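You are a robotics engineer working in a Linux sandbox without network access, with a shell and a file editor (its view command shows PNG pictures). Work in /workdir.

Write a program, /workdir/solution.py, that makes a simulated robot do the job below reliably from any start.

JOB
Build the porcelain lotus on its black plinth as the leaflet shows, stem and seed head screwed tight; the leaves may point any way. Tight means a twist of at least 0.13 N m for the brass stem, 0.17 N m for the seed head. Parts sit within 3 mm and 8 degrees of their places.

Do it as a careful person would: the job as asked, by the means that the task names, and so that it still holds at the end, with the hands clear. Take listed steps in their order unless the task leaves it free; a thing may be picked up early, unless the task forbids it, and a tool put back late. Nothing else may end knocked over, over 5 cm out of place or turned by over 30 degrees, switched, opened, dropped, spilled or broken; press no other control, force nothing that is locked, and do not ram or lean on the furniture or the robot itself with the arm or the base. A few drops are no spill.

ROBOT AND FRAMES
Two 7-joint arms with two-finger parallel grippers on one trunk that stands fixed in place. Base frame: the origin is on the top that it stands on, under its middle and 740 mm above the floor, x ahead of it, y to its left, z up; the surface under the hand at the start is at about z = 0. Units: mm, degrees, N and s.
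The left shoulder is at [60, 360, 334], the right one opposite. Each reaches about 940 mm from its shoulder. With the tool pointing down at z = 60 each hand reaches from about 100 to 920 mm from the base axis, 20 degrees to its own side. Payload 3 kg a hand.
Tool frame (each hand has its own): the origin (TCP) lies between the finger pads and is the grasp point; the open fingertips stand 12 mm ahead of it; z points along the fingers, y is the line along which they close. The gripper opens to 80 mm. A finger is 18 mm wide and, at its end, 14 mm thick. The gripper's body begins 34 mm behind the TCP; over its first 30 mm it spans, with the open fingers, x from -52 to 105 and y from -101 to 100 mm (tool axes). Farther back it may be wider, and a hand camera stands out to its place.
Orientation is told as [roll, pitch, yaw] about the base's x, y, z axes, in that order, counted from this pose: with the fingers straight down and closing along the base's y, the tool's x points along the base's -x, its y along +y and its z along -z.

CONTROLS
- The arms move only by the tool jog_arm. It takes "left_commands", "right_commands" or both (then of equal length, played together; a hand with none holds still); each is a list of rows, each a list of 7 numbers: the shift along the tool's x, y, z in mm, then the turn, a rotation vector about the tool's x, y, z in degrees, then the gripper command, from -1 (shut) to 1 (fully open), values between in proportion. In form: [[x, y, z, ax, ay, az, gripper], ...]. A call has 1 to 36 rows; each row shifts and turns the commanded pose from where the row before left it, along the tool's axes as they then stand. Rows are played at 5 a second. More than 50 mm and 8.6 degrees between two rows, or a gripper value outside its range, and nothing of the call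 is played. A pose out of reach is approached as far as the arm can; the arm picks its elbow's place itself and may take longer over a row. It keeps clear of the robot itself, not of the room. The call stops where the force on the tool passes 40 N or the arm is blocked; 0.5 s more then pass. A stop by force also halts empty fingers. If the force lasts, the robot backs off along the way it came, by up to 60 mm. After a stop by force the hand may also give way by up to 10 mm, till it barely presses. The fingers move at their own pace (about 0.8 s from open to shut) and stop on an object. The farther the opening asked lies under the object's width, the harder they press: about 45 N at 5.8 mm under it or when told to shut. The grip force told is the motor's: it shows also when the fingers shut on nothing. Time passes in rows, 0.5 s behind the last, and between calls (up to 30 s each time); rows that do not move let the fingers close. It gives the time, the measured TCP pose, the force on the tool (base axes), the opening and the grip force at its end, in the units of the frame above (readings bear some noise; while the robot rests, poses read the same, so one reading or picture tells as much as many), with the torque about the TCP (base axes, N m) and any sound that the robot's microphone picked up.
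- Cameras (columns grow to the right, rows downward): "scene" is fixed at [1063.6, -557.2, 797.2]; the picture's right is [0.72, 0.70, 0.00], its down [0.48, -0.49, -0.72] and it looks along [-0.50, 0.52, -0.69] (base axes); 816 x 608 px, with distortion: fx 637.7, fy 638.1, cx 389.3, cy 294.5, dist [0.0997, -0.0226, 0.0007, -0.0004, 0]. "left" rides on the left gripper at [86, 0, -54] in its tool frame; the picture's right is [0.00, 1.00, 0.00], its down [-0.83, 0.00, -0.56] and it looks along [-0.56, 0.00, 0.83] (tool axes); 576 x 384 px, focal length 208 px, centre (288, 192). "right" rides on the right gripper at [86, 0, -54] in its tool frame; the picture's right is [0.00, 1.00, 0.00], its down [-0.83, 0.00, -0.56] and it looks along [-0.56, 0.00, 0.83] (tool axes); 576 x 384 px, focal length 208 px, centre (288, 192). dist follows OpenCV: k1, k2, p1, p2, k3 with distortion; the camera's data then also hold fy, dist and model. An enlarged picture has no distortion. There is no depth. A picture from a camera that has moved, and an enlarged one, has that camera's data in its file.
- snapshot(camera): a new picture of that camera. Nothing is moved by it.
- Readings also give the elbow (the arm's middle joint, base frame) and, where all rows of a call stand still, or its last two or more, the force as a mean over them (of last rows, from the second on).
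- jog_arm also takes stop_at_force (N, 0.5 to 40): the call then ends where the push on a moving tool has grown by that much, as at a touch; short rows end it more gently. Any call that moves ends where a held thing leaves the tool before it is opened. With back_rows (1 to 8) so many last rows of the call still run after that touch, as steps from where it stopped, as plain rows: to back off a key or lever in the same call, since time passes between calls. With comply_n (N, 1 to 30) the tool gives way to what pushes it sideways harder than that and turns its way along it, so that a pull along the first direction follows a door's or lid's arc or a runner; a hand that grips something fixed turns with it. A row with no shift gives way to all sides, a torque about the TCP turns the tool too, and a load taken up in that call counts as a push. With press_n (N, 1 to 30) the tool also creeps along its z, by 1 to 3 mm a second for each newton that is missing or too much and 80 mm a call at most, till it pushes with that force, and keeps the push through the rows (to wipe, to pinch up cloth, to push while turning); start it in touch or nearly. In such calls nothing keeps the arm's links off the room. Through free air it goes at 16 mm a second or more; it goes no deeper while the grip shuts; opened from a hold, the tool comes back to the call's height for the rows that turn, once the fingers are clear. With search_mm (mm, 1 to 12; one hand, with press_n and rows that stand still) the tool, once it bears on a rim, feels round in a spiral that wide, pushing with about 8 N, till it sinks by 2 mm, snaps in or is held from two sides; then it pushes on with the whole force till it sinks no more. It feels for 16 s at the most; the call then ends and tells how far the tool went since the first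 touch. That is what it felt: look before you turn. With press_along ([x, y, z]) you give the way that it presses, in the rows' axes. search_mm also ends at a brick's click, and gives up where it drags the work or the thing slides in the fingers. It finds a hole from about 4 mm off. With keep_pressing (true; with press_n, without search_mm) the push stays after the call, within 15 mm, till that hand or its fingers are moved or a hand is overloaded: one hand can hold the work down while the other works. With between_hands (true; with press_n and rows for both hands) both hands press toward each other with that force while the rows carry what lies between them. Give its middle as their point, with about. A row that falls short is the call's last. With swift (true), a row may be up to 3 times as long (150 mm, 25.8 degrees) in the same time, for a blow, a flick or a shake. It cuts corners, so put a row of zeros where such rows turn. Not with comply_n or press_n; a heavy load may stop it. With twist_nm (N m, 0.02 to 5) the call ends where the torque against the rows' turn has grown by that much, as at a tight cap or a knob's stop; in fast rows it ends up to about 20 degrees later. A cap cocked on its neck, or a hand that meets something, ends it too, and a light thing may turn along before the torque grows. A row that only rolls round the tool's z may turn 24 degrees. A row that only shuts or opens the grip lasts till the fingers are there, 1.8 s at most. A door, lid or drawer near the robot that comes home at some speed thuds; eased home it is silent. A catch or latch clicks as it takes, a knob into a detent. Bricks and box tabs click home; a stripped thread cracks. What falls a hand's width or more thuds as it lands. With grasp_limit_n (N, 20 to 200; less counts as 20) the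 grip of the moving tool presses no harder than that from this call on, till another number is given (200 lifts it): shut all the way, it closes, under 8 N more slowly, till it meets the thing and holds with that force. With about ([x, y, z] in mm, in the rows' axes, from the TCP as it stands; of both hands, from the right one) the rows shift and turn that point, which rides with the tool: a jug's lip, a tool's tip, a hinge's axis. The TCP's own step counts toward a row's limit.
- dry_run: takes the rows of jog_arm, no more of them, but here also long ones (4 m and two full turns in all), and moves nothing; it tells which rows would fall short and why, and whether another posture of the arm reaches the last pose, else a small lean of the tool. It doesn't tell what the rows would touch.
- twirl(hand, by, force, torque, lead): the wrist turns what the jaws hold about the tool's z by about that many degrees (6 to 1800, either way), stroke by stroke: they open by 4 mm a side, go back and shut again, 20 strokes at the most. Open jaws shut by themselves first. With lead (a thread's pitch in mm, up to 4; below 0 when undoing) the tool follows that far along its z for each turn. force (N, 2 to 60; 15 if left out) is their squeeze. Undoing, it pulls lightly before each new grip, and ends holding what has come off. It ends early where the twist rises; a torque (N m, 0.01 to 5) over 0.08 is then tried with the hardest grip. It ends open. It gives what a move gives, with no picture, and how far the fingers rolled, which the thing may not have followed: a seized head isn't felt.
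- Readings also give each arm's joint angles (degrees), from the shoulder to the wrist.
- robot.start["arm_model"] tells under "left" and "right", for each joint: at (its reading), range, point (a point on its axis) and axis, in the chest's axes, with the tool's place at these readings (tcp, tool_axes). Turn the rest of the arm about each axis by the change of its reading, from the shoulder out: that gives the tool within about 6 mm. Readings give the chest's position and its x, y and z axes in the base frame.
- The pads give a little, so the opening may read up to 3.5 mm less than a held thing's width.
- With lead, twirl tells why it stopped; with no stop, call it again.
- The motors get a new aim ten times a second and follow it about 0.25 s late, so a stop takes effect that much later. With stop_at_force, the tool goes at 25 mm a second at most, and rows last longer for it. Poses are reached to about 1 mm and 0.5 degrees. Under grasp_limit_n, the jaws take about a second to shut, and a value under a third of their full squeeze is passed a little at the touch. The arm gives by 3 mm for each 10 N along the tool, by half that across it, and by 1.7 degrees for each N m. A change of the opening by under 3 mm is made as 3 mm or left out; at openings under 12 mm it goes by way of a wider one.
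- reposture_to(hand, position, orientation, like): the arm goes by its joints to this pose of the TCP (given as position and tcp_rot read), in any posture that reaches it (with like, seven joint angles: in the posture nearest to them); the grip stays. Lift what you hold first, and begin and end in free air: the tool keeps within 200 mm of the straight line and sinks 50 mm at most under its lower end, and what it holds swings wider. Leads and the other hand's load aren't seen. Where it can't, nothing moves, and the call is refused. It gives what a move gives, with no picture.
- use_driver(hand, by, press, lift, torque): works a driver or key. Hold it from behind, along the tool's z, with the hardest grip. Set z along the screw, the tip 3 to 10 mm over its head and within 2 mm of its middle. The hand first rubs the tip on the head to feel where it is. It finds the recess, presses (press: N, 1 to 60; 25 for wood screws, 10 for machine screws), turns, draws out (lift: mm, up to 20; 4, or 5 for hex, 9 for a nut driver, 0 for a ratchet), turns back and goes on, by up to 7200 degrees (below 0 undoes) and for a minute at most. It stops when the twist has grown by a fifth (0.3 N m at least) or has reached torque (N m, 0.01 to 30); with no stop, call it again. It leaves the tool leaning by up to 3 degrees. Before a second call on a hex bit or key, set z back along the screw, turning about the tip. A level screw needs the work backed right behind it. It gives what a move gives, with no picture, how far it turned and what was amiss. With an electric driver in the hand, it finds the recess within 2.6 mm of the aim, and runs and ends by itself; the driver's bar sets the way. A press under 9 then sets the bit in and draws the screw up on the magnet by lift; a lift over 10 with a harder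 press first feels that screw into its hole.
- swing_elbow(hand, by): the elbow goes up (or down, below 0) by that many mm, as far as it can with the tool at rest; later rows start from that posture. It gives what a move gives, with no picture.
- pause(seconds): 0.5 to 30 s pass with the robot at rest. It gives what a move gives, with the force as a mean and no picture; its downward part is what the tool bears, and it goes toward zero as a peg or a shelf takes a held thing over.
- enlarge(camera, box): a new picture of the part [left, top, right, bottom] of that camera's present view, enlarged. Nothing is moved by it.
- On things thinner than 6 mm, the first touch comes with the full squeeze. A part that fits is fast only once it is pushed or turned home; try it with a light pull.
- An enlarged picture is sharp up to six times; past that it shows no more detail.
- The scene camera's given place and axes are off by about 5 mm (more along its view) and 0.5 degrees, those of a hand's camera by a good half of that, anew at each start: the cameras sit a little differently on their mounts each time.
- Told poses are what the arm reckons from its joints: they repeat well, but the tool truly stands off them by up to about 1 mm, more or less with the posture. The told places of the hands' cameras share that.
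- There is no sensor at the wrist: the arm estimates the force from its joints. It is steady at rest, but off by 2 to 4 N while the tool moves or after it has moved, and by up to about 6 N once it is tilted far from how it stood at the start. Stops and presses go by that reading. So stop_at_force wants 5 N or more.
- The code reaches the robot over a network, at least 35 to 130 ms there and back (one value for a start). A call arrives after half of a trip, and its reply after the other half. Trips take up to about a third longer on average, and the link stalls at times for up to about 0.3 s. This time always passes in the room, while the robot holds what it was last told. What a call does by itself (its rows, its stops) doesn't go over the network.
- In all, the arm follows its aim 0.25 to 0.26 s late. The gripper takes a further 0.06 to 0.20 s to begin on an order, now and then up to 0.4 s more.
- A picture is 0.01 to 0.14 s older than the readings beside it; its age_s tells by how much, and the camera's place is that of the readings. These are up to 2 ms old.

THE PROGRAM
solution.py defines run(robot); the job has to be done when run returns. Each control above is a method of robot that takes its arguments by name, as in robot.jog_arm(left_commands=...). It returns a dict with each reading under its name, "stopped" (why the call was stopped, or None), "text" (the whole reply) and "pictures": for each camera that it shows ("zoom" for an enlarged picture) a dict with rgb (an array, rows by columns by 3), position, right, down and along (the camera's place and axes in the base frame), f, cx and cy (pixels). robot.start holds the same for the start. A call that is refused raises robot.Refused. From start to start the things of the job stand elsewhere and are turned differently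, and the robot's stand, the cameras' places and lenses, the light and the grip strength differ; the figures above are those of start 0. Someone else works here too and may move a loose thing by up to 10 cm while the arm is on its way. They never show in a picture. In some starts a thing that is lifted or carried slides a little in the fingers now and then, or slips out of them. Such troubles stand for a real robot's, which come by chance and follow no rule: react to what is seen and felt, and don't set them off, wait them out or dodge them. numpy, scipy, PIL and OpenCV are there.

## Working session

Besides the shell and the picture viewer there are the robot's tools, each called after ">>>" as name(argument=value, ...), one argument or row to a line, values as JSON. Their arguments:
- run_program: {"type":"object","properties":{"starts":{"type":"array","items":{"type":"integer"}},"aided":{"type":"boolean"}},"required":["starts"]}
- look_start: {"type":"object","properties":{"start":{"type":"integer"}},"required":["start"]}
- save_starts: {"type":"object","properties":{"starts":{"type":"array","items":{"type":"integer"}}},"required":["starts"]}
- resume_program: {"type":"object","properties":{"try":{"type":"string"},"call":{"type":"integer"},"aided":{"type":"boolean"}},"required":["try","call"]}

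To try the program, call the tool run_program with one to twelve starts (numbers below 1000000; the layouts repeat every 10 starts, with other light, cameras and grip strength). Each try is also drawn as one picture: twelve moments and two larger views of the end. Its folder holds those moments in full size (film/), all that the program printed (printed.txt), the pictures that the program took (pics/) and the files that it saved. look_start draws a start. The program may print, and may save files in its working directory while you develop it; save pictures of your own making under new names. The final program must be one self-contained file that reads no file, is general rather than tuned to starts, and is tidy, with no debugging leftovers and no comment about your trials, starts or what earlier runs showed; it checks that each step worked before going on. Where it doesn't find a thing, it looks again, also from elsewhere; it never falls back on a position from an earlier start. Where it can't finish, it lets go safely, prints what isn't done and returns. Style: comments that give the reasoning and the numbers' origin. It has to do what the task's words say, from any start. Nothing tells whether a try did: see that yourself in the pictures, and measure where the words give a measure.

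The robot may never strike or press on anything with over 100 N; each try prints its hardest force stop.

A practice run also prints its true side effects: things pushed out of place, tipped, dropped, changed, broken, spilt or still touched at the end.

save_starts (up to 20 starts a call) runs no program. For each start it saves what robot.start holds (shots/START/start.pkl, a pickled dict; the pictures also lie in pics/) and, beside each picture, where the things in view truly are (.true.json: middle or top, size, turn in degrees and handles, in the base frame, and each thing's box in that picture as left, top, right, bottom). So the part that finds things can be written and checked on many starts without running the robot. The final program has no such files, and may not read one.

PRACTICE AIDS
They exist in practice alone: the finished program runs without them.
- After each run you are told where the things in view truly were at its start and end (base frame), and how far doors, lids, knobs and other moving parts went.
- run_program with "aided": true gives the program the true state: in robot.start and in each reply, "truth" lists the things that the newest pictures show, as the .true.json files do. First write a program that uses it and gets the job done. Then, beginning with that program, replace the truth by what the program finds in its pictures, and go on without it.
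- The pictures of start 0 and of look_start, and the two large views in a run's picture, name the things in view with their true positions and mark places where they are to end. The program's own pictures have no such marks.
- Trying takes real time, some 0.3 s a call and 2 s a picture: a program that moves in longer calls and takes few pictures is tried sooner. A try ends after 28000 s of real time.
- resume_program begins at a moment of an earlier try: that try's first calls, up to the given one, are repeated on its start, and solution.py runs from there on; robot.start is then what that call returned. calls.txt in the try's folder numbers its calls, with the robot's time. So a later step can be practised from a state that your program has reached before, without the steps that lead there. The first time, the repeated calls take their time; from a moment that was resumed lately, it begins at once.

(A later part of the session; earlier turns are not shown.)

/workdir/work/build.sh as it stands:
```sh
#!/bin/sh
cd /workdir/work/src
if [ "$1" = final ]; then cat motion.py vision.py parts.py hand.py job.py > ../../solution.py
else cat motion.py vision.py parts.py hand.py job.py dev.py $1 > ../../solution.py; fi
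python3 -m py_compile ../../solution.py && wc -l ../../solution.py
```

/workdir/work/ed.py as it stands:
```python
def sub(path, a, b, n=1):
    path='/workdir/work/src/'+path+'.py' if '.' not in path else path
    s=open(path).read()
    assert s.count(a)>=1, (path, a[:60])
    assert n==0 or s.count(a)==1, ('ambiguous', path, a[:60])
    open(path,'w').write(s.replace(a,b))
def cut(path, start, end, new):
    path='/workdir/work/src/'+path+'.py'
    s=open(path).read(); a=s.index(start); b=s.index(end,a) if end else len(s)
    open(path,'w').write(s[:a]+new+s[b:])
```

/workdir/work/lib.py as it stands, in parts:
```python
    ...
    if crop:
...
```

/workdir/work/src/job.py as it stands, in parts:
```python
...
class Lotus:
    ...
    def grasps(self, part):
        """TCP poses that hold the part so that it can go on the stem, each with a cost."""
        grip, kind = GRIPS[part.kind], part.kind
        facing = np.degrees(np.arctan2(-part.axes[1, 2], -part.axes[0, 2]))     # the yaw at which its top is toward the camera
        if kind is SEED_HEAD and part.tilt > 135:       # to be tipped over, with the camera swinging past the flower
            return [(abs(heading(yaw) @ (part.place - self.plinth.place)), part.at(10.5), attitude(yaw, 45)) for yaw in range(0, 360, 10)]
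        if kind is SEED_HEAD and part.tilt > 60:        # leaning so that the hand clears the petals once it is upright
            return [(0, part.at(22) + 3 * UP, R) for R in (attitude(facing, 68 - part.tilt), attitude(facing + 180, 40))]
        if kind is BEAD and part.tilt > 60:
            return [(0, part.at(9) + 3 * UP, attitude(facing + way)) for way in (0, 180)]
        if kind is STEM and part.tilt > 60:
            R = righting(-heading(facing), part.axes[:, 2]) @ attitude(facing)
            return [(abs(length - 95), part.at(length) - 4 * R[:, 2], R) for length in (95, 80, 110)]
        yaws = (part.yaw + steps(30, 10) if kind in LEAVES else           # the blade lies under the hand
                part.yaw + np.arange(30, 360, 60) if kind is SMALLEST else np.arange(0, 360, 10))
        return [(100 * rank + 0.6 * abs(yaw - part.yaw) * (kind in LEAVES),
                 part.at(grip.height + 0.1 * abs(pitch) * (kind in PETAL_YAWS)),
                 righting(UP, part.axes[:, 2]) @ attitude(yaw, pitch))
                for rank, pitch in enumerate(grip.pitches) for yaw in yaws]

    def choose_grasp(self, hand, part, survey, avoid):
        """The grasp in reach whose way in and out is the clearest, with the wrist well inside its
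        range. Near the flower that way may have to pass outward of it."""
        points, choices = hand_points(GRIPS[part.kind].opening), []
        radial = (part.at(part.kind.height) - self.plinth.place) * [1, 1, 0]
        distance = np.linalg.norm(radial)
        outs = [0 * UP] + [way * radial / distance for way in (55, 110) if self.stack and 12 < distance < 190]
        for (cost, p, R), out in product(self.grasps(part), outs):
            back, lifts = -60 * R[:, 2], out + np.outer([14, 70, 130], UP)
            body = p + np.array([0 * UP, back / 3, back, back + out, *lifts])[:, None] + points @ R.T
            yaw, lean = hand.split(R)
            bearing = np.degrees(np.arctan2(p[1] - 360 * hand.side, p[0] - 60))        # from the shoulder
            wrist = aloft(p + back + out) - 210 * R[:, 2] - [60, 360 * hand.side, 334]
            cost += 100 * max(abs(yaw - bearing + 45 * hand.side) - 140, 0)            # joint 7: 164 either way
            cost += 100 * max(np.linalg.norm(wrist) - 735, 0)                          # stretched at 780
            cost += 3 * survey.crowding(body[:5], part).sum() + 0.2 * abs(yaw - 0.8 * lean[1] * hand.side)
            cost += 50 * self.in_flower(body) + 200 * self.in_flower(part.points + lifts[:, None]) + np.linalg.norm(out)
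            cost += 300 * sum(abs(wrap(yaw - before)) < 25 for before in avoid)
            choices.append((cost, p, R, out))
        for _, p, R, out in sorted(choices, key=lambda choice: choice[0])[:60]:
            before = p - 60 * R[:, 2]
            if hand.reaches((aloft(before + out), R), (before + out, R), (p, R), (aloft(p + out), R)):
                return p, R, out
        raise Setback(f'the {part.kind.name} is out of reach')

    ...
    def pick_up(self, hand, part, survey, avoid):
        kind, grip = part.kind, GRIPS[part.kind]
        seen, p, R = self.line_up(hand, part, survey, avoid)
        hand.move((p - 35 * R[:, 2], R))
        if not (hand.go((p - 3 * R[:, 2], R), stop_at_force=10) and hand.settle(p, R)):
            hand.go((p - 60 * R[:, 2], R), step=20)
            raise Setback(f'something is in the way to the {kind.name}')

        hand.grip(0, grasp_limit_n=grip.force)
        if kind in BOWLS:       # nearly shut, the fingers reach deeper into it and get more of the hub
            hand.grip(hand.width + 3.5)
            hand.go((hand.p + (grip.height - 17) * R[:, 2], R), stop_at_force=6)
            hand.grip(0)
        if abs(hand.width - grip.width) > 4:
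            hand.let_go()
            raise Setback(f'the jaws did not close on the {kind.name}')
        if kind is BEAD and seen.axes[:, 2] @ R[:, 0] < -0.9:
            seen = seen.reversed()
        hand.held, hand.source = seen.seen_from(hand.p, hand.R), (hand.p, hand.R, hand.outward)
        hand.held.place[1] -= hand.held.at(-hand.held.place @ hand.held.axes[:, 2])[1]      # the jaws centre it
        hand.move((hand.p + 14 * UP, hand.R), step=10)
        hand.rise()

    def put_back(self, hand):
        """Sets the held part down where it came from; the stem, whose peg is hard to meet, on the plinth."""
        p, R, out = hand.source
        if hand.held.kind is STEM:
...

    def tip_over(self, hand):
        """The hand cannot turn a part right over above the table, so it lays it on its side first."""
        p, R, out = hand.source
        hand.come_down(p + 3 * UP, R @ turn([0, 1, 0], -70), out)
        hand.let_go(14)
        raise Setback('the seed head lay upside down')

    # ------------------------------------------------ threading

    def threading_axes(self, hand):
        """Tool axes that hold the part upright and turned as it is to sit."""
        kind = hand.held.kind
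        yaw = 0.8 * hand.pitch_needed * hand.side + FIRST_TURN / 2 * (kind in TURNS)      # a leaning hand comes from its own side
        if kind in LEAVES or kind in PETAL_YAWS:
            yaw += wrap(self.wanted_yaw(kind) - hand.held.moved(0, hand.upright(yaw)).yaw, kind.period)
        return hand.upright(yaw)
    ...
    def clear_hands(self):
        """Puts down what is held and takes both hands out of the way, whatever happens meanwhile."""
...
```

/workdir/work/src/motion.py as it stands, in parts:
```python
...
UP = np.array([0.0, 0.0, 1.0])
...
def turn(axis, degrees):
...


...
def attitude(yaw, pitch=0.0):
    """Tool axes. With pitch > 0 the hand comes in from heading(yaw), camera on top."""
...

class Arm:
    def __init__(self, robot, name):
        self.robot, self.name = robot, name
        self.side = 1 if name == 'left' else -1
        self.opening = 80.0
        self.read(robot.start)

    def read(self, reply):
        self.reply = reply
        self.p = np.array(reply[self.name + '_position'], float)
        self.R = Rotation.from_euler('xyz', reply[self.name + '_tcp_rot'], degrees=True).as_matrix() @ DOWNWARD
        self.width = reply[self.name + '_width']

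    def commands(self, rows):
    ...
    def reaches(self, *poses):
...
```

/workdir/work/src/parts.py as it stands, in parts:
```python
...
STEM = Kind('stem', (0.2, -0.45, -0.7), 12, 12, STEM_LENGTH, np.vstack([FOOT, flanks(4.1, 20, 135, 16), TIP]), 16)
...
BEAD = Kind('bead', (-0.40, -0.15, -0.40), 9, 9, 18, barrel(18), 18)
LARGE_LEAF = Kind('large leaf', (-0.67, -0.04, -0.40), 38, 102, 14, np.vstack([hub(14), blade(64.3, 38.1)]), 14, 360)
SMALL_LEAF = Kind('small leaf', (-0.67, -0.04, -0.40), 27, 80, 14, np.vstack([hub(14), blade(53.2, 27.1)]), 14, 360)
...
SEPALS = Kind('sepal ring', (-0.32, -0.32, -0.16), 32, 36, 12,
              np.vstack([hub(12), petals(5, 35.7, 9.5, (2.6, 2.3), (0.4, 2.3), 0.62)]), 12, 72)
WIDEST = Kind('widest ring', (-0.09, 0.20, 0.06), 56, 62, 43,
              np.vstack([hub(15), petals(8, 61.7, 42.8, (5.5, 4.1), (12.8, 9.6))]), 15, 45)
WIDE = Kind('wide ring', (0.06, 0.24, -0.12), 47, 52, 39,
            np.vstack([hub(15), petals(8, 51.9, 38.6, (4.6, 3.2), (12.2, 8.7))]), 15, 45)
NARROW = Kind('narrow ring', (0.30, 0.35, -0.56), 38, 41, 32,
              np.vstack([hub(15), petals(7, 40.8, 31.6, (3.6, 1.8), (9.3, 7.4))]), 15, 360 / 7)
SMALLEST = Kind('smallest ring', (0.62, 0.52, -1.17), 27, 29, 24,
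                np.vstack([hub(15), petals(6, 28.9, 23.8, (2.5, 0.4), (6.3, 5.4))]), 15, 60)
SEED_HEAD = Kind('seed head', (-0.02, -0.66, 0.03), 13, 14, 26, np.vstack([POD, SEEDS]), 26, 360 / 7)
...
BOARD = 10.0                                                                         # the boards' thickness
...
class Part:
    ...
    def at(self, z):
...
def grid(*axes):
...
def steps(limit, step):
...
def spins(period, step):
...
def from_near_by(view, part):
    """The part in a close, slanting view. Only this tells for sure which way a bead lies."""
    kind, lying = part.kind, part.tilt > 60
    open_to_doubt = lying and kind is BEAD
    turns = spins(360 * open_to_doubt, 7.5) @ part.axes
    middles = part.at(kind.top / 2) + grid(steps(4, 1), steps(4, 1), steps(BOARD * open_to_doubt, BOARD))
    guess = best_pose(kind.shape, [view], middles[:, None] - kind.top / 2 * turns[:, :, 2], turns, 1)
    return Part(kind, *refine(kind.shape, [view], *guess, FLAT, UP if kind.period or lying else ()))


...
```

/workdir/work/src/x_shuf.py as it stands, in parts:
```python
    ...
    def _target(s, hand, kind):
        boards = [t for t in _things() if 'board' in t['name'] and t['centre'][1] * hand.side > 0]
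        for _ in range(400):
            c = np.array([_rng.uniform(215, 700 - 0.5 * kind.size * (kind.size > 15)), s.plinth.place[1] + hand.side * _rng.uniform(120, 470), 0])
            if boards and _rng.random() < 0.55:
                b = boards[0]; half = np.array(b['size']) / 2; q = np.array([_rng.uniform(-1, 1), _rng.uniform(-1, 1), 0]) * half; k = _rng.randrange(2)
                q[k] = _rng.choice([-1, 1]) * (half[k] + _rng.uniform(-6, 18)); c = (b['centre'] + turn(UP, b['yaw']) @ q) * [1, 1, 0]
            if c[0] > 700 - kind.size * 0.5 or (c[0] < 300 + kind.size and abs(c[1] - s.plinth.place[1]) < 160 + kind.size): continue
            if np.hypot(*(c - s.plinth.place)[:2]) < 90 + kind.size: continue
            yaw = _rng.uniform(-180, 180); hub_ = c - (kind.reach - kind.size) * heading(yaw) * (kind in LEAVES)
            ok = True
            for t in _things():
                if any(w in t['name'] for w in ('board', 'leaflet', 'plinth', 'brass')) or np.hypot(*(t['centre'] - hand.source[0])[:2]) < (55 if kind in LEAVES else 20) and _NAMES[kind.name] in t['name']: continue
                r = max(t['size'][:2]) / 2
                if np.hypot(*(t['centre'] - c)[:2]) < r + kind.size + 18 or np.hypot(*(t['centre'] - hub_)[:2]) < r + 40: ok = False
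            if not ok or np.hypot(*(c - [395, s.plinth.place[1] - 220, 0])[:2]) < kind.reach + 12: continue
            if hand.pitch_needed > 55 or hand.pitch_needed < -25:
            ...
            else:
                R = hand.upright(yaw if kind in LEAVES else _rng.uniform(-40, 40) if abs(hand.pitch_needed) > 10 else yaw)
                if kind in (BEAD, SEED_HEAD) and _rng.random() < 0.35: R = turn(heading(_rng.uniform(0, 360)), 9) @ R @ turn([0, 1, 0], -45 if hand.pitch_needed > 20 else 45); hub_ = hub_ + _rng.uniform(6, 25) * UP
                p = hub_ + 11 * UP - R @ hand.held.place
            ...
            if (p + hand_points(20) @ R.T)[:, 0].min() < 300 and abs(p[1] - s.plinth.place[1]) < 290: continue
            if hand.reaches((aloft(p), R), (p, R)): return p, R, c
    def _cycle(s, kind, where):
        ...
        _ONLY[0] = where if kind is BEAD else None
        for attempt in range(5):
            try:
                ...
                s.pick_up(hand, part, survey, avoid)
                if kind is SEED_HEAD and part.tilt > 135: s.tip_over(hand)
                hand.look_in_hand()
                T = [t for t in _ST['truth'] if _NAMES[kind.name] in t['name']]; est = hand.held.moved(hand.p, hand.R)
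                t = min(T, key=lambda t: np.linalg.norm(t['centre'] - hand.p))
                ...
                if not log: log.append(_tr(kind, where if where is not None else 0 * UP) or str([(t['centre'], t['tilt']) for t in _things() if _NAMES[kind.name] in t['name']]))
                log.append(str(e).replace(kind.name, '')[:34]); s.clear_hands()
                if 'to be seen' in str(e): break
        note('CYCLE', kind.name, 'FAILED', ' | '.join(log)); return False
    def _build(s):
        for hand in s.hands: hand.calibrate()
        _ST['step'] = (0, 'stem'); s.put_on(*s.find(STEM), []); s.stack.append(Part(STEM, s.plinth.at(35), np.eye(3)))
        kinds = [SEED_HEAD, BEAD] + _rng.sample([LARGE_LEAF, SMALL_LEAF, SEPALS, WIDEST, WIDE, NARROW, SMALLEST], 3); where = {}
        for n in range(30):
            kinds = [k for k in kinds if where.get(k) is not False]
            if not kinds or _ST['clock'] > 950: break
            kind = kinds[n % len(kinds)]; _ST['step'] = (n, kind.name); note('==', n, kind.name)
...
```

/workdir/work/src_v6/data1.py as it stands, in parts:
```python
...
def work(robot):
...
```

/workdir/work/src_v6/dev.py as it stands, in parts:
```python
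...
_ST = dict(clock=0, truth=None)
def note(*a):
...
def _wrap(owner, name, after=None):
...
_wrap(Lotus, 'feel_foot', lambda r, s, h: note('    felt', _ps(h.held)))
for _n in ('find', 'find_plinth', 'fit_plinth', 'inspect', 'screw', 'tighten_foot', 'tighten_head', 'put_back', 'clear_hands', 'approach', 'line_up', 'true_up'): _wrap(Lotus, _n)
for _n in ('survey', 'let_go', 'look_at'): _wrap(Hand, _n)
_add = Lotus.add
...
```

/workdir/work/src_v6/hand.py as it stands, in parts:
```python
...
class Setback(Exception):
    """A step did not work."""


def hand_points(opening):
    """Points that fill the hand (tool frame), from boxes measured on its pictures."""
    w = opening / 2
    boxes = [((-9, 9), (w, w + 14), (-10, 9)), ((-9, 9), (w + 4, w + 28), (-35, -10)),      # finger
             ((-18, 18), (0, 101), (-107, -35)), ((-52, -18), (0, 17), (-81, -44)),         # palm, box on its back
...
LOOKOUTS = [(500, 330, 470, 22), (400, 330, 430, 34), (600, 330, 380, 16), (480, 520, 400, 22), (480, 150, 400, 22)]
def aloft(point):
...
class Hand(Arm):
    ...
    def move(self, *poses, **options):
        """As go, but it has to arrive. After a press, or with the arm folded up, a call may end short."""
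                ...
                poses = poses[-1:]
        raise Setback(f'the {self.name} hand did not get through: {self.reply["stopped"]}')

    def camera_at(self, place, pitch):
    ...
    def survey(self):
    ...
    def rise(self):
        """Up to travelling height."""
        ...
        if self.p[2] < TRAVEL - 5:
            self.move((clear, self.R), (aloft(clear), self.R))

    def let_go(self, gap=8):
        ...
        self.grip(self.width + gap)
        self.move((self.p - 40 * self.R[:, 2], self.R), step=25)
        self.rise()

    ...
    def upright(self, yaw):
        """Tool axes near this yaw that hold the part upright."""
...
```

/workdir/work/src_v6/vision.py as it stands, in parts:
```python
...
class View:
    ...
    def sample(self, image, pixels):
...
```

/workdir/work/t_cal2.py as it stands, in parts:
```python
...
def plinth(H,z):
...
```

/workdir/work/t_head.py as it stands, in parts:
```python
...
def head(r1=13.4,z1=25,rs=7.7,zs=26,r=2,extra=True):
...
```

View /workdir/work/a.png

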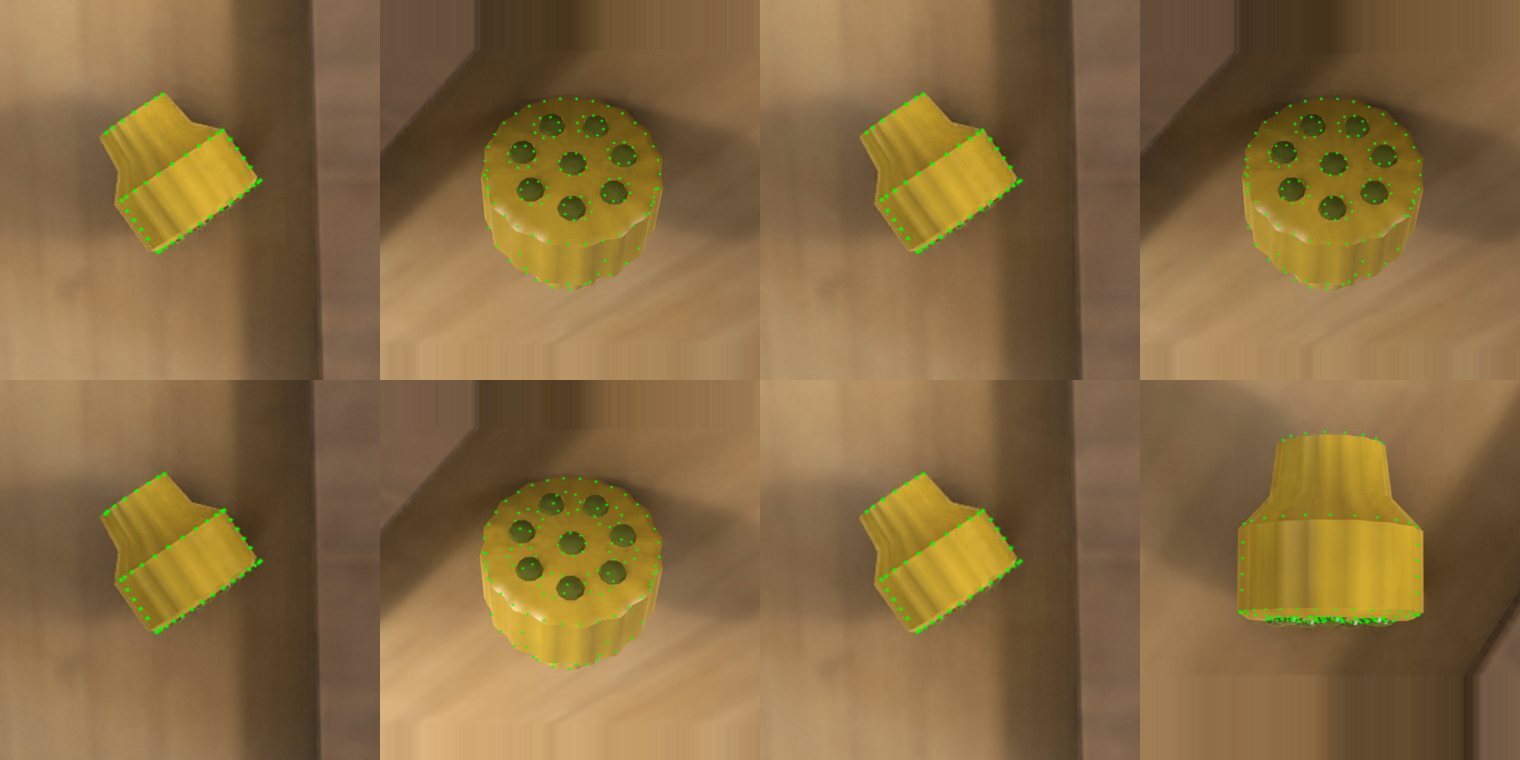

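```bash
cd /workdir/work; cat > e11.py <<'EOF'
from ed import *
# --- seeds of a lying head
sub('parts', "    turns = spins(360 * open_to_doubt, 7.5) @ part.axes\n", "    turns = spins(360 * open_to_doubt, 7.5) @ part.axes @ spins(kind.period * lying, 4)\n")
# --- arm model
sub('motion', """        self.opening = 80.0
        self.read(robot.start)
""", """        self.shoulder = np.array([60, 360 * self.side, 334])
        self.opening = 80.0
        self.read(robot.start)
        self.easy_joints = self.joints
""")
sub('motion', """        self.width = reply[self.name + '_width']
""", """        self.width, self.joints = reply[self.name + '_width'], list(reply[self.name + '_joint angles'])

    def wrists(self, places, R):
        \"\"\"The wrist's centre lies 207 mm behind the TCP and 88 mm from the tool's axis, toward the shoulder.\"\"\"
        behind = places - 207 * R[:, 2]
        across = (self.shoulder - behind) @ R[:, :2] @ R[:, :2].T
        return behind + 88 * across / np.linalg.norm(across, axis=-1, keepdims=True)
""")
sub('hand', '''    """A step did not work."""

''', '''    """A step did not work."""


class OutOfReach(Setback):
    """A straight move ran into the arm's own limits."""

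''')
sub('hand', """        raise Setback(f'the {self.name} hand did not get through: {self.reply["stopped"]}')
""", """        if 'out of reach' in self.reply['text']:
            raise OutOfReach(f'the {self.name} arm is at its limits')
        raise Setback(f'the {self.name} hand did not get through: {self.reply["stopped"]}')

    def escape(self, *poses):
        \"\"\"As move, on the way up and out. An arm that is too folded up for that goes by its joints.\"\"\"
        try:
            self.move(*poses)
        except OutOfReach:
            if self.p[2] < 110:     # it may sink by 50 mm on the way, and parts stand up to 53 mm high
                raise
            self.unwind()

    def unwind(self):
        \"\"\"To the first lookout, in a posture like that of the start.\"\"\"
        x, y, z, pitch = LOOKOUTS[0]
        place = self.camera_at(np.array([x, y * self.side, z]), pitch)[0]
        self.read(self.robot.reposture_to(hand=self.name, position=place.tolist(), orientation=[0, pitch, 0], like=self.easy_joints))
""")
sub('hand', """            self.opening = 80.0
            self.move(pose)
""", """            self.opening = 80.0
            self.escape(pose)
        if lookout is LOOKOUTS[0] and abs(self.joints[2]) > 45:     # the elbow has strayed; the forearm would sweep low
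            self.unwind()
""")
sub('hand', "            self.move((clear, self.R), (aloft(clear), self.R))", "            self.escape((clear, self.R), (aloft(clear), self.R))")
sub('hand', "        self.move((self.p - 40 * self.R[:, 2], self.R), step=25)", "        self.escape((self.p - 40 * self.R[:, 2], self.R), step=25)")
sub('hand', "    def escape(self, *poses):", "    def escape(self, *poses, **options):")
sub('hand', "            self.move(*poses)\n        except OutOfReach", "            self.move(*poses, **options)\n        except OutOfReach")
sub('job', """            bearing = np.degrees(np.arctan2(p[1] - 360 * hand.side, p[0] - 60))        # from the shoulder
            wrist = aloft(p + back + out) - 210 * R[:, 2] - [60, 360 * hand.side, 334]
            cost += 100 * max(abs(yaw - bearing + 45 * hand.side) - 140, 0)            # joint 7: 164 either way
            cost += 100 * max(np.linalg.norm(wrist) - 735, 0)                          # stretched at 780
""", """            bearing = np.degrees(np.arctan2(*(p - hand.shoulder)[1::-1]))
            wrists = hand.wrists(np.array([p, p + back, aloft(p + back + out)]), R)
            spans = np.linalg.norm(wrists - hand.shoulder, axis=1)
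            cost += 100 * max(abs(yaw - bearing + 45 * hand.side) - 140, 0)            # joint 7: 164 either way
            cost += 100 * max(spans.max() - 680, 0) + 3 * max(235 - spans.min(), 0)    # stretched at 720, folded at 212
            cost += 20 * max(150 - np.linalg.norm(wrists - self.plinth.at(190), axis=1).min(), 0) * bool(self.stack)
""")
cut('job', "        if kind is SEED_HEAD and part.tilt > 135:       # to be", "        if kind is STEM and part.tilt > 60:", '''        if kind is SEED_HEAD and part.tilt > 135:       # only to set it aside
            return [(0, part.at(10.5), attitude(yaw, 45)) for yaw in range(0, 360, 10)]
        if kind in (BEAD, SEED_HEAD) and part.tilt > 60:
            # The seed head is taken aslant, so that the hand clears the petals once it is upright. Along
            # a board's edge or close to the robot, only a grip that serves to set it aside may be left.
            ways = [(0, 0, 0), (0, 180, 0)] if kind is BEAD else [(0, 0, 68 - part.tilt), (0, 180, 40)]
            ways += [(250 + pitch, way, pitch) for way, pitch in [(0, 45), (180, 45), *product((90, 270), (0, 25, 45))]]
            return [(cost, part.at(22 if kind is SEED_HEAD and way % 180 == 0 else kind.top / 2) + max(3, pitch / 6) * UP,
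                     attitude(facing + way, pitch)) for cost, way, pitch in ways]
''')
sub('job', "        if kind is BEAD and seen.axes[:, 2] @ R[:, 0] < -0.9:", "        if kind is BEAD and seen.axes[:, 2] @ R[:, 0] < -0.5:")
sub('job', """        hand.move((hand.p + 14 * UP, hand.R), step=10)
        hand.rise()
""", """        hand.move((hand.p + 14 * UP, hand.R), step=10)
        hand.rise()
        if abs(hand.held.axes[1, 2]) > 0.7 or abs(hand.pitch_needed) > 100:
            self.set_aside(hand, seen, survey)
            raise Setback(f'the {kind.name} lay awkwardly')
""")
cut('job', "    def tip_over(self, hand):", "    # ------------------------------------------------ threading", '''    def set_aside(self, hand, part, survey):
        """Lays a part down in the open, where it can be gripped as it has to go on. The hand
        cannot turn it right over, so what was upside down is laid on its side."""
        places = grid(np.arange(460, 581, 20), hand.side * np.arange(240, 381, 20), [BOARD + 3])
        crowding = survey.crowding(places[:, None] + grid(steps(54, 6), steps(54, 6), [0]), part)
        hand.source = places[crowding.argmin()], hand.source[1] @ turn([0, 1, 0], -70 * (part.tilt > 135)), 0 * UP
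        self.put_back(hand)

''')
sub('job', """        if kind is SEED_HEAD and part.tilt > 135:
            self.tip_over(hand)
""", "")
sub('dev', "'put_back', 'clear_hands'", "'put_back', 'set_aside', 'clear_hands'")
sub('dev', "for _n in ('survey',", "_wrap(Hand, 'unwind', lambda r, h: note('  UNWIND', h.name, h.p, np.round(h.joints), h.reply['stopped']))\nfor _n in ('survey',")
sub('x_shuf', "                if kind is SEED_HEAD and part.tilt > 135: s.tip_over(hand)\n", "")
sub('x_shuf', "            c = np.array([_rng.uniform(215, 700 - 0.5 * kind.size * (kind.size > 15)),", "            c = np.array([_rng.uniform(215, 380 if _rng.random() < 0.5 else 690),")
sub('x_shuf', "            if c[0] > 700 - kind.size * 0.5 or", "            if c[0] > (640 if kind.size < 15 else 700 - kind.size * 0.5) or")
sub('x_shuf', "and _rng.random() < 0.35: R = turn", "and _rng.random() < 0.6: R = turn")
sub('x_shuf', "            if hand.reaches((aloft(p), R), (p, R)): return p, R, c", "            sp = np.linalg.norm(hand.wrists(np.array([p, p + 100 * UP, aloft(p - 40 * R[:, 2])]), R) - hand.shoulder, axis=1)\n            if sp.max() > 680 or sp.min() < 205 or np.linalg.norm(hand.wrists(p, R) - s.plinth.at(190)) < 150: continue\n            if hand.reaches((aloft(p), R), (p, R)): return p, R, c")
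sub('x_shuf', "_rng.sample([LARGE_LEAF, SMALL_LEAF, SEPALS, WIDEST, WIDE, NARROW, SMALLEST], 3)", "_rng.sample([SEPALS, WIDEST, WIDE, NARROW, SMALLEST], 1)")
sub('x_shuf', "    def _build(s):", """    _grasps, _aside = Lotus.grasps, Lotus.set_aside
    def _grasps2(s, part):
        G = _grasps(s, part)
        if part.kind is SEED_HEAD and 60 < part.tilt < 135 and _ST['step'][0] % 4 == 3 and _ST.get('flipped') != _ST['step']: return G[2:3] + [(c + 2000, p, R) for c, p, R in G]
        return G
    def _aside2(s, hand, part, survey):
        if part.kind is SEED_HEAD and part.tilt < 135 and hand.pitch_needed > 110 and _ST['step'][0] % 4 == 3 and _ST.get('flipped') != _ST['step']:
            _ST['flipped'] = _ST['step']; note('FLIP'); hand.source = hand.source[0], hand.source[1] @ turn([0, 1, 0], -70), hand.source[2]
        return _aside(s, hand, part, survey)
    Lotus.grasps, Lotus.set_aside = _grasps2, _aside2
    def _build(s):""")
sub('x_shuf', "                log.append(str(e).replace(kind.name, '')[:34]); s.clear_hands()\n", "                log.append(str(e).replace(kind.name, '')[:34]); s.clear_hands()\n                if 'awkward' in str(e): where = hand.source[0]\n")
sub('x_shuf', "for attempt in range(5):", "for attempt in range(6):")
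sub('x_shuf', "_ST['clock'] > 950", "_ST['clock'] > 800")
EOF
python3 e11.py && ./build.sh x_shuf.py && python3 t_h3.py
```

```text
1654 ../../solution.py
0.679429193614 [385.82700211 124.3366857   13.4       ] [386.58626533 122.05155563  13.4       ] 0.6031177874723452
0.6745141571046656 [385.73097408 124.37432397  13.4       ] [386.70772324 122.20562498  13.4       ] 0.6018829528317838
0.6609465811510724 [385.79854738 124.34379981  13.4       ] [385.9940176  122.84692624  13.4       ] 0.5902761754392348
0.6795145892822061 [385.65640018 124.35257541  13.4       ] [385.70857464 123.98456783  13.4       ] 0.39322111494577594
```

>>> run_program(
  starts=[2010,2011,2013,2015,2016,2017,2018,86],
  aided=true,
)

```text
start 2010: the program ran to its end; ended at 840 s after 752 calls; force stops 0; side effects: none; picture: runs/025_start2010/film.png
truly, at the start (base frame, mm): lotus plinth middle [470.0, -10.0, 21.0], turned 90.0 degrees; stem bead middle [699.0, -288.0, 9.0], turned -77.0 degrees; large lotus leaf middle [611.0, -338.0, 17.0], turned -93.0 degrees; stem bead middle [488.0, -414.0, 19.0], turned -119.0 degrees; small lotus leaf middle [515.0, -329.0, 17.0], turned -87.0 degrees; stem bead middle [495.0, -228.0, 19.0], turned 89.0 degrees; sepal ring middle [395.0, -416.0, 16.0], turned -170.0 degrees; widest petal ring middle [371.0, 353.0, 32.0], turned -42.0 degrees; wide petal ring middle [620.0, 231.0, 30.0], turned 99.0 degrees; narrow petal ring middle [590.0, 387.0, 26.0], turned 85.0 degrees; smallest petal ring middle [500.0, 213.0, 22.0], turned 89.0 degrees; brass stem middle [400.0, -236.0, 101.0], turned 179.0 degrees; seed head middle [405.0, 214.0, 23.0], turned 179.0 degrees; petal board middle [521.0, 287.0, 5.0], turned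 89.0 degrees; stem board middle [498.0, -308.0, 10.0], turned 89.0 degrees; lotus leaflet middle [179.0, 12.0, 133.0], turned 88.0 degrees
truly, at the end (base frame, mm): lotus plinth middle [470.0, -10.0, 21.0], turned 90.0 degrees; stem bead middle [699.0, -288.0, 9.0], turned -77.0 degrees; large lotus leaf middle [611.0, -338.0, 17.0], turned -93.0 degrees; stem bead middle [634.0, -180.0, 9.0], turned -113.0 degrees; small lotus leaf middle [515.0, -329.0, 17.0], turned -87.0 degrees; stem bead middle [495.0, -228.0, 19.0], turned 89.0 degrees; sepal ring middle [395.0, -416.0, 16.0], turned -170.0 degrees; widest petal ring middle [341.0, 389.0, 26.0], turned 59.0 degrees; wide petal ring middle [621.0, 231.0, 30.0], turned 99.0 degrees; narrow petal ring middle [590.0, 386.0, 26.0], turned 85.0 degrees; smallest petal ring middle [500.0, 212.0, 22.0], turned 89.0 degrees; brass stem middle [470.0, -10.0, 126.0], turned 156.0 degrees; seed head middle [470.0, 304.0, 22.0], turned 103.0 degrees; petal board middle [521.0, 287.0, 5.0], turned 89.0 degrees; stem board middle [498.0, -309.0, 10.0], turned 89.0 degrees

start 2011: the program ran to its end; ended at 818 s after 676 calls; force stops 0; side effects: none; picture: runs/025_start2011/film.png
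truly, at the start (base frame, mm): lotus plinth middle [470.0, -10.0, 21.0], turned 90.0 degrees; stem bead middle [620.0, -220.0, 19.0], turned 90.0 degrees; large lotus leaf middle [608.0, -327.0, 17.0], turned -92.0 degrees; stem bead middle [432.0, -355.0, 19.0], turned 125.0 degrees; small lotus leaf middle [512.0, -321.0, 17.0], turned -86.0 degrees; stem bead middle [490.0, -220.0, 19.0], turned 90.0 degrees; sepal ring middle [382.0, -416.0, 16.0], turned 93.0 degrees; widest petal ring middle [397.0, 389.0, 32.0], turned 162.0 degrees; wide petal ring middle [611.0, 231.0, 30.0], turned 96.0 degrees; narrow petal ring middle [593.0, 393.0, 26.0], turned -163.0 degrees; smallest petal ring middle [490.0, 219.0, 22.0], turned 86.0 degrees; brass stem middle [395.0, -230.0, 101.0], turned 180.0 degrees; seed head middle [395.0, 226.0, 23.0], turned 176.0 degrees; petal board middle [515.0, 293.0, 5.0], turned 86.0 degrees; stem board middle [495.0, -300.0, 10.0], turned 90.0 degrees
truly, at the end (base frame, mm): lotus plinth middle [463.0, -10.0, 21.0], turned 90.0 degrees; stem bead middle [620.0, -220.0, 19.0], turned 90.0 degrees; large lotus leaf middle [608.0, -327.0, 17.0], turned -92.0 degrees; stem bead middle [432.0, -355.0, 19.0], turned 125.0 degrees; small lotus leaf middle [512.0, -321.0, 17.0], turned -86.0 degrees; stem bead middle [417.0, -436.0, 9.0], turned -42.0 degrees; sepal ring middle [382.0, -416.0, 16.0], turned 93.0 degrees; widest petal ring middle [394.0, 396.0, 32.0], turned -179.0 degrees; wide petal ring middle [601.0, 233.0, 30.0], turned 103.0 degrees; narrow petal ring middle [588.0, 395.0, 26.0], turned -164.0 degrees; smallest petal ring middle [408.0, 173.0, 18.0], turned -30.0 degrees; brass stem middle [463.0, -10.0,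 126.0], turned 157.0 degrees; seed head middle [556.0, 312.0, 23.0], turned -171.0 degrees; petal board middle [509.0, 296.0, 5.0], turned 86.0 degrees; stem board middle [495.0, -300.0, 10.0], turned 90.0 degrees

start 2013: the program ran to its end; ended at 819 s after 682 calls; force stops 2, the hardest at 40 N; side effects: none; picture: runs/025_start2013/film.png
truly, at the start (base frame, mm): lotus plinth middle [470.0, -10.0, 21.0], turned 90.0 degrees; stem bead middle [620.0, -220.0, 19.0], turned 90.0 degrees; large lotus leaf middle [609.0, -326.0, 17.0], turned -92.0 degrees; stem bead middle [587.0, -439.0, 9.0], turned 1.0 degrees; small lotus leaf middle [513.0, -320.0, 17.0], turned -86.0 degrees; stem bead middle [490.0, -220.0, 19.0], turned 90.0 degrees; sepal ring middle [408.0, -397.0, 16.0], turned -92.0 degrees; widest petal ring middle [380.0, 388.0, 32.0], turned -177.0 degrees; wide petal ring middle [595.0, 225.0, 30.0], turned 100.0 degrees; narrow petal ring middle [568.0, 432.0, 17.0], turned 72.0 degrees; smallest petal ring middle [475.0, 205.0, 22.0], turned 90.0 degrees; brass stem middle [395.0, -230.0, 101.0], turned 180.0 degrees; seed head middle [544.0, 342.0, 23.0], turned 116.0 degrees; stem board middle [495.0, -300.0, 10.0], turned 90.0 degrees; petal board middle [495.0, 280.0, 5.0], turned 90.0 degrees
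truly, at the end (base frame, mm): lotus plinth middle [464.0, -10.0, 21.0], turned 90.0 degrees; stem bead middle [620.0, -220.0, 19.0], turned 90.0 degrees; large lotus leaf middle [608.0, -327.0, 17.0], turned -92.0 degrees; stem bead middle [587.0, -439.0, 9.0], turned 1.0 degrees; small lotus leaf middle [512.0, -321.0, 17.0], turned -86.0 degrees; stem bead middle [476.0, -168.0, 9.0], turned -143.0 degrees; sepal ring middle [408.0, -397.0, 16.0], turned -92.0 degrees; widest petal ring middle [376.0, 392.0, 32.0], turned 170.0 degrees; wide petal ring middle [595.0, 225.0, 30.0], turned 100.0 degrees; narrow petal ring middle [663.0, 350.0, 24.0], turned -132.0 degrees; smallest petal ring middle [475.0, 205.0, 22.0], turned 90.0 degrees; brass stem middle [464.0, -10.0, 126.0], turned 157.0 degrees; seed head middle [559.0, 418.0, 13.0], turned -122.0 degrees; petal board middle [495.0, 280.0, 5.0], turned 90.0 degrees; stem board middle [495.0, -300.0, 10.0], turned 90.0 degrees

start 2015: the program ran to its end; ended at 830 s after 684 calls; force stops 2, the hardest at 107 N; side effects: none; picture: runs/025_start2015/film.png
truly, at the start (base frame, mm): lotus plinth middle [470.0, -10.0, 21.0], turned 90.0 degrees; stem bead middle [620.0, -411.0, 19.0], turned -144.0 degrees; large lotus leaf middle [609.0, -326.0, 17.0], turned -92.0 degrees; stem bead middle [555.0, -220.0, 19.0], turned 90.0 degrees; small lotus leaf middle [513.0, -320.0, 17.0], turned -86.0 degrees; stem bead middle [490.0, -220.0, 19.0], turned 90.0 degrees; sepal ring middle [423.0, -416.0, 16.0], turned -57.0 degrees; widest petal ring middle [392.0, 345.0, 32.0], turned -157.0 degrees; wide petal ring middle [615.0, 238.0, 30.0], turned 101.0 degrees; narrow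 petal ring middle [598.0, 389.0, 26.0], turned 158.0 degrees; smallest petal ring middle [495.0, 217.0, 22.0], turned 91.0 degrees; brass stem middle [395.0, -230.0, 101.0], turned 180.0 degrees; seed head middle [400.0, 215.0, 23.0], turned -179.0 degrees; stem board middle [495.0, -300.0, 10.0], turned 90.0 degrees; petal board middle [514.0, 292.0, 5.0], turned 91.0 degrees
truly, at the end (base frame, mm):

start 2016: the program ran to its end; ended at 104 s after 61 calls; force stops 0; side effects: none; picture: runs/025_start2016/film.png
truly, at the start (base frame, mm): lotus plinth middle [470.0, 40.0, 21.0], turned 90.0 degrees; stem bead middle [620.0, -170.0, 19.0], turned 90.0 degrees; large lotus leaf middle [608.0, -277.0, 17.0], turned -92.0 degrees; stem bead middle [555.0, -170.0, 19.0], turned 90.0 degrees; small lotus leaf middle [512.0, -271.0, 17.0], turned -86.0 degrees; stem bead middle [490.0, -170.0, 19.0], turned 90.0 degrees; sepal ring middle [400.0, -350.0, 16.0], turned -57.0 degrees; widest petal ring middle [351.0, 420.0, 29.0], turned -151.0 degrees; wide petal ring middle [624.0, 299.0, 30.0], turned 101.0 degrees; narrow petal ring middle [617.0, 430.0, 26.0], turned 79.0 degrees; smallest petal ring middle [504.0, 277.0, 22.0], turned 91.0 degrees; brass stem middle [395.0, -180.0, 101.0], turned 180.0 degrees; seed head middle [409.0, 275.0, 23.0], turned -179.0 degrees; stem board middle [495.0, -250.0, 10.0], turned 90.0 degrees; petal board middle [523.0, 352.0, 5.0], turned 91.0 degrees
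truly, at the end (base frame, mm): lotus plinth middle [470.0, 40.0, 21.0], turned 90.0 degrees; stem bead middle [620.0, -170.0, 19.0], turned 90.0 degrees; large lotus leaf middle [608.0, -277.0, 17.0], turned -92.0 degrees; stem bead middle [555.0, -170.0, 19.0], turned 90.0 degrees; small lotus leaf middle [512.0, -271.0, 17.0], turned -86.0 degrees; stem bead middle [490.0, -170.0, 19.0], turned 90.0 degrees; sepal ring middle [400.0, -350.0, 16.0], turned -57.0 degrees; widest petal ring middle [351.0, 420.0, 29.0], turned -151.0 degrees; wide petal ring middle [624.0, 299.0, 30.0], turned 101.0 degrees; narrow petal ring middle [617.0, 430.0, 26.0], turned 79.0 degrees; smallest petal ring middle [504.0, 277.0, 22.0], turned 91.0 degrees; brass stem middle [395.0, -180.0, 101.0], turned 180.0 degrees; seed head middle [409.0, 275.0, 23.0], turned -179.0 degrees; petal board middle [523.0, 352.0, 5.0], turned 91.0 degrees; stem board middle [495.0, -250.0, 10.0], turned 90.0 degrees
Stopped: something is in the way to the stem
Not done: stem, bead, large leaf, bead, small leaf, bead, sepal ring, widest ring, wide ring, narrow ring, smallest ring, seed head

start 2017: the program ran to its end; ended at 827 s after 670 calls; force stops 1, the hardest at 40 N; side effects: none; picture: runs/025_start2017/film.png
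truly, at the start (base frame, mm): lotus plinth middle [470.0, -10.0, 21.0], turned 90.0 degrees; stem bead middle [403.0, -445.0, 9.0], turned -5.0 degrees; large lotus leaf middle [609.0, -326.0, 17.0], turned -92.0 degrees; stem bead middle [471.0, -406.0, 19.0], turned -91.0 degrees; small lotus leaf middle [513.0, -320.0, 17.0], turned -86.0 degrees; stem bead middle [490.0, -220.0, 19.0], turned 90.0 degrees; sepal ring middle [405.0, -342.0, 16.0], turned 90.0 degrees; widest petal ring middle [417.0, 433.0, 24.0], turned 164.0 degrees; wide petal ring middle [595.0, 225.0, 30.0], turned 100.0 degrees; narrow petal ring middle [595.0, 366.0, 26.0], turned -59.0 degrees; smallest petal ring middle [419.0, 299.0, 22.0], turned 99.0 degrees; brass stem middle [395.0, -230.0, 101.0], turned 180.0 degrees; seed head middle [346.0, 299.0, 23.0], turned 57.0 degrees; petal board middle [495.0, 280.0, 5.0], turned 90.0 degrees; stem board middle [495.0, -300.0, 10.0], turned 90.0 degrees
truly, at the end (base frame, mm): lotus plinth middle [468.0, -13.0, 21.0], turned 90.0 degrees; stem bead middle [414.0, -163.0, 9.0], turned 169.0 degrees; large lotus leaf middle [610.0, -326.0, 17.0], turned -93.0 degrees; stem bead middle [472.0, -403.0, 19.0], turned -92.0 degrees; small lotus leaf middle [515.0, -318.0, 17.0], turned -87.0 degrees; stem bead middle [493.0, -217.0, 19.0], turned 89.0 degrees; sepal ring middle [407.0, -338.0, 16.0], turned 89.0 degrees; widest petal ring middle [482.0, 161.0, 32.0], turned 45.0 degrees; wide petal ring middle [595.0, 225.0, 30.0], turned 100.0 degrees; narrow petal ring middle [600.0, 359.0, 26.0], turned -78.0 degrees; smallest petal ring middle [419.0, 298.0, 22.0], turned 99.0 degrees; brass stem middle [468.0, -13.0, 126.0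], turned 158.0 degrees; seed head middle [375.0, 440.0, 13.0], turned -159.0 degrees; stem board middle [497.0, -297.0, 10.0], turned 89.0 degrees; petal board middle [495.0, 280.0, 5.0], turned 90.0 degrees

start 2018: the program ran to its end; ended at 866 s after 755 calls; force stops 1, the hardest at 40 N; side effects: none; picture: runs/025_start2018/film.png
truly, at the start (base frame, mm): lotus plinth middle [470.0, -10.0, 21.0], turned 90.0 degrees; stem bead middle [672.0, -370.0, 9.0], turned -10.0 degrees; large lotus leaf middle [609.0, -326.0, 17.0], turned -92.0 degrees; stem bead middle [555.0, -220.0, 19.0], turned 90.0 degrees; small lotus leaf middle [513.0, -320.0, 17.0], turned -86.0 degrees; stem bead middle [424.0, -434.0, 9.0], turned 176.0 degrees; sepal ring middle [405.0, -342.0, 16.0], turned 90.0 degrees; widest petal ring middle [424.0, 381.0, 32.0], turned 98.0 degrees; wide petal ring middle [610.0, 236.0, 30.0], turned 102.0 degrees; narrow petal ring middle [659.0, 382.0, 26.0], turned -119.0 degrees; smallest petal ring middle [560.0, 367.0, 22.0], turned -171.0 degrees; brass stem middle [395.0, -230.0, 101.0], turned 180.0 degrees; seed head middle [215.0, 303.0, 13.0], turned -70.0 degrees; stem board middle [495.0, -300.0, 10.0], turned 90.0 degrees; petal board middle [508.0, 288.0, 5.0], turned 92.0 degrees
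truly, at the end (base frame, mm): lotus plinth middle [469.0, -13.0, 21.0], turned 92.0 degrees; stem bead middle [672.0, -370.0, 9.0], turned -10.0 degrees; large lotus leaf middle [611.0, -322.0, 17.0], turned -92.0 degrees; stem bead middle [558.0, -215.0, 19.0], turned 90.0 degrees; small lotus leaf middle [515.0, -316.0, 17.0], turned -86.0 degrees; stem bead middle [505.0, -447.0, 9.0], turned 67.0 degrees; sepal ring middle [408.0, -338.0, 16.0], turned 90.0 degrees; widest petal ring middle [424.0, 379.0, 32.0], turned 98.0 degrees; wide petal ring middle [612.0, 236.0, 30.0], turned 102.0 degrees; narrow petal ring middle [659.0, 382.0, 26.0], turned -119.0 degrees; smallest petal ring middle [393.0, 142.0, 14.0], turned 144.0 degrees; brass stem middle [469.0, -13.0, 126.0], turned 159.0 degrees; seed head middle [494.0, 146.0, 13.0], turned 66.0 degrees; petal board middle [510.0, 287.0, 5.0], turned 92.0 degrees; stem board middle [498.0, -297.0, 10.0], turned 90.0 degrees

start 86: the program ran to its end; ended at 793 s after 634 calls; force stops 0; side effects: none; picture: runs/025_start86/film.png
truly, at the start (base frame, mm): lotus plinth middle [470.0, 40.0, 21.0], turned 90.0 degrees; stem bead middle [620.0, -170.0, 19.0], turned 90.0 degrees; large lotus leaf middle [609.0, -276.0, 17.0], turned -92.0 degrees; stem bead middle [555.0, -170.0, 19.0], turned 90.0 degrees; small lotus leaf middle [513.0, -270.0, 17.0], turned -86.0 degrees; stem bead middle [490.0, -170.0, 19.0], turned 90.0 degrees; sepal ring middle [401.0, -350.0, 16.0], turned -57.0 degrees; widest petal ring middle [351.0, 420.0, 29.0], turned -151.0 degrees; wide petal ring middle [624.0, 299.0, 30.0], turned 101.0 degrees; narrow petal ring middle [617.0, 430.0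, 26.0], turned 79.0 degrees; smallest petal ring middle [504.0, 277.0, 22.0], turned 91.0 degrees; brass stem middle [395.0, -180.0, 101.0], turned 180.0 degrees; seed head middle [409.0, 276.0, 23.0], turned -179.0 degrees; stem board middle [495.0, -250.0, 10.0], turned 90.0 degrees; petal board middle [523.0, 353.0, 5.0], turned 91.0 degrees
truly, at the end (base frame, mm): lotus plinth middle [469.0, 39.0, 21.0], turned 88.0 degrees; stem bead middle [468.0, 39.0, 119.0], turned 88.0 degrees; large lotus leaf middle [516.0, 35.0, 71.0], turned -5.0 degrees; stem bead middle [470.0, 38.0, 87.0], turned 82.0 degrees; small lotus leaf middle [505.0, 37.0, 103.0], turned -3.0 degrees; stem bead middle [470.0, 39.0, 55.0], turned 87.0 degrees; sepal ring middle [470.0, 37.0, 134.0], turned -57.0 degrees; widest petal ring middle [469.0, 39.0, 162.0], turned -138.0 degrees; wide petal ring middle [469.0, 39.0, 175.0], turned 111.0 degrees; narrow petal ring middle [469.0, 41.0, 186.0], turned 89.0 degrees; smallest petal ring middle [469.0, 39.0, 197.0], turned 59.0 degrees; brass stem middle [469.0, 39.0, 121.0], turned -159.0 degrees; seed head middle [469.0, 39.0, 213.0], turned -155.0 degrees; petal board middle [523.0, 353.0, 5.0], turned 91.0 degrees; stem board middle [495.0, -250.0, 10.0], turned 90.0 degrees
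the narrow ring is no longer where it was
```

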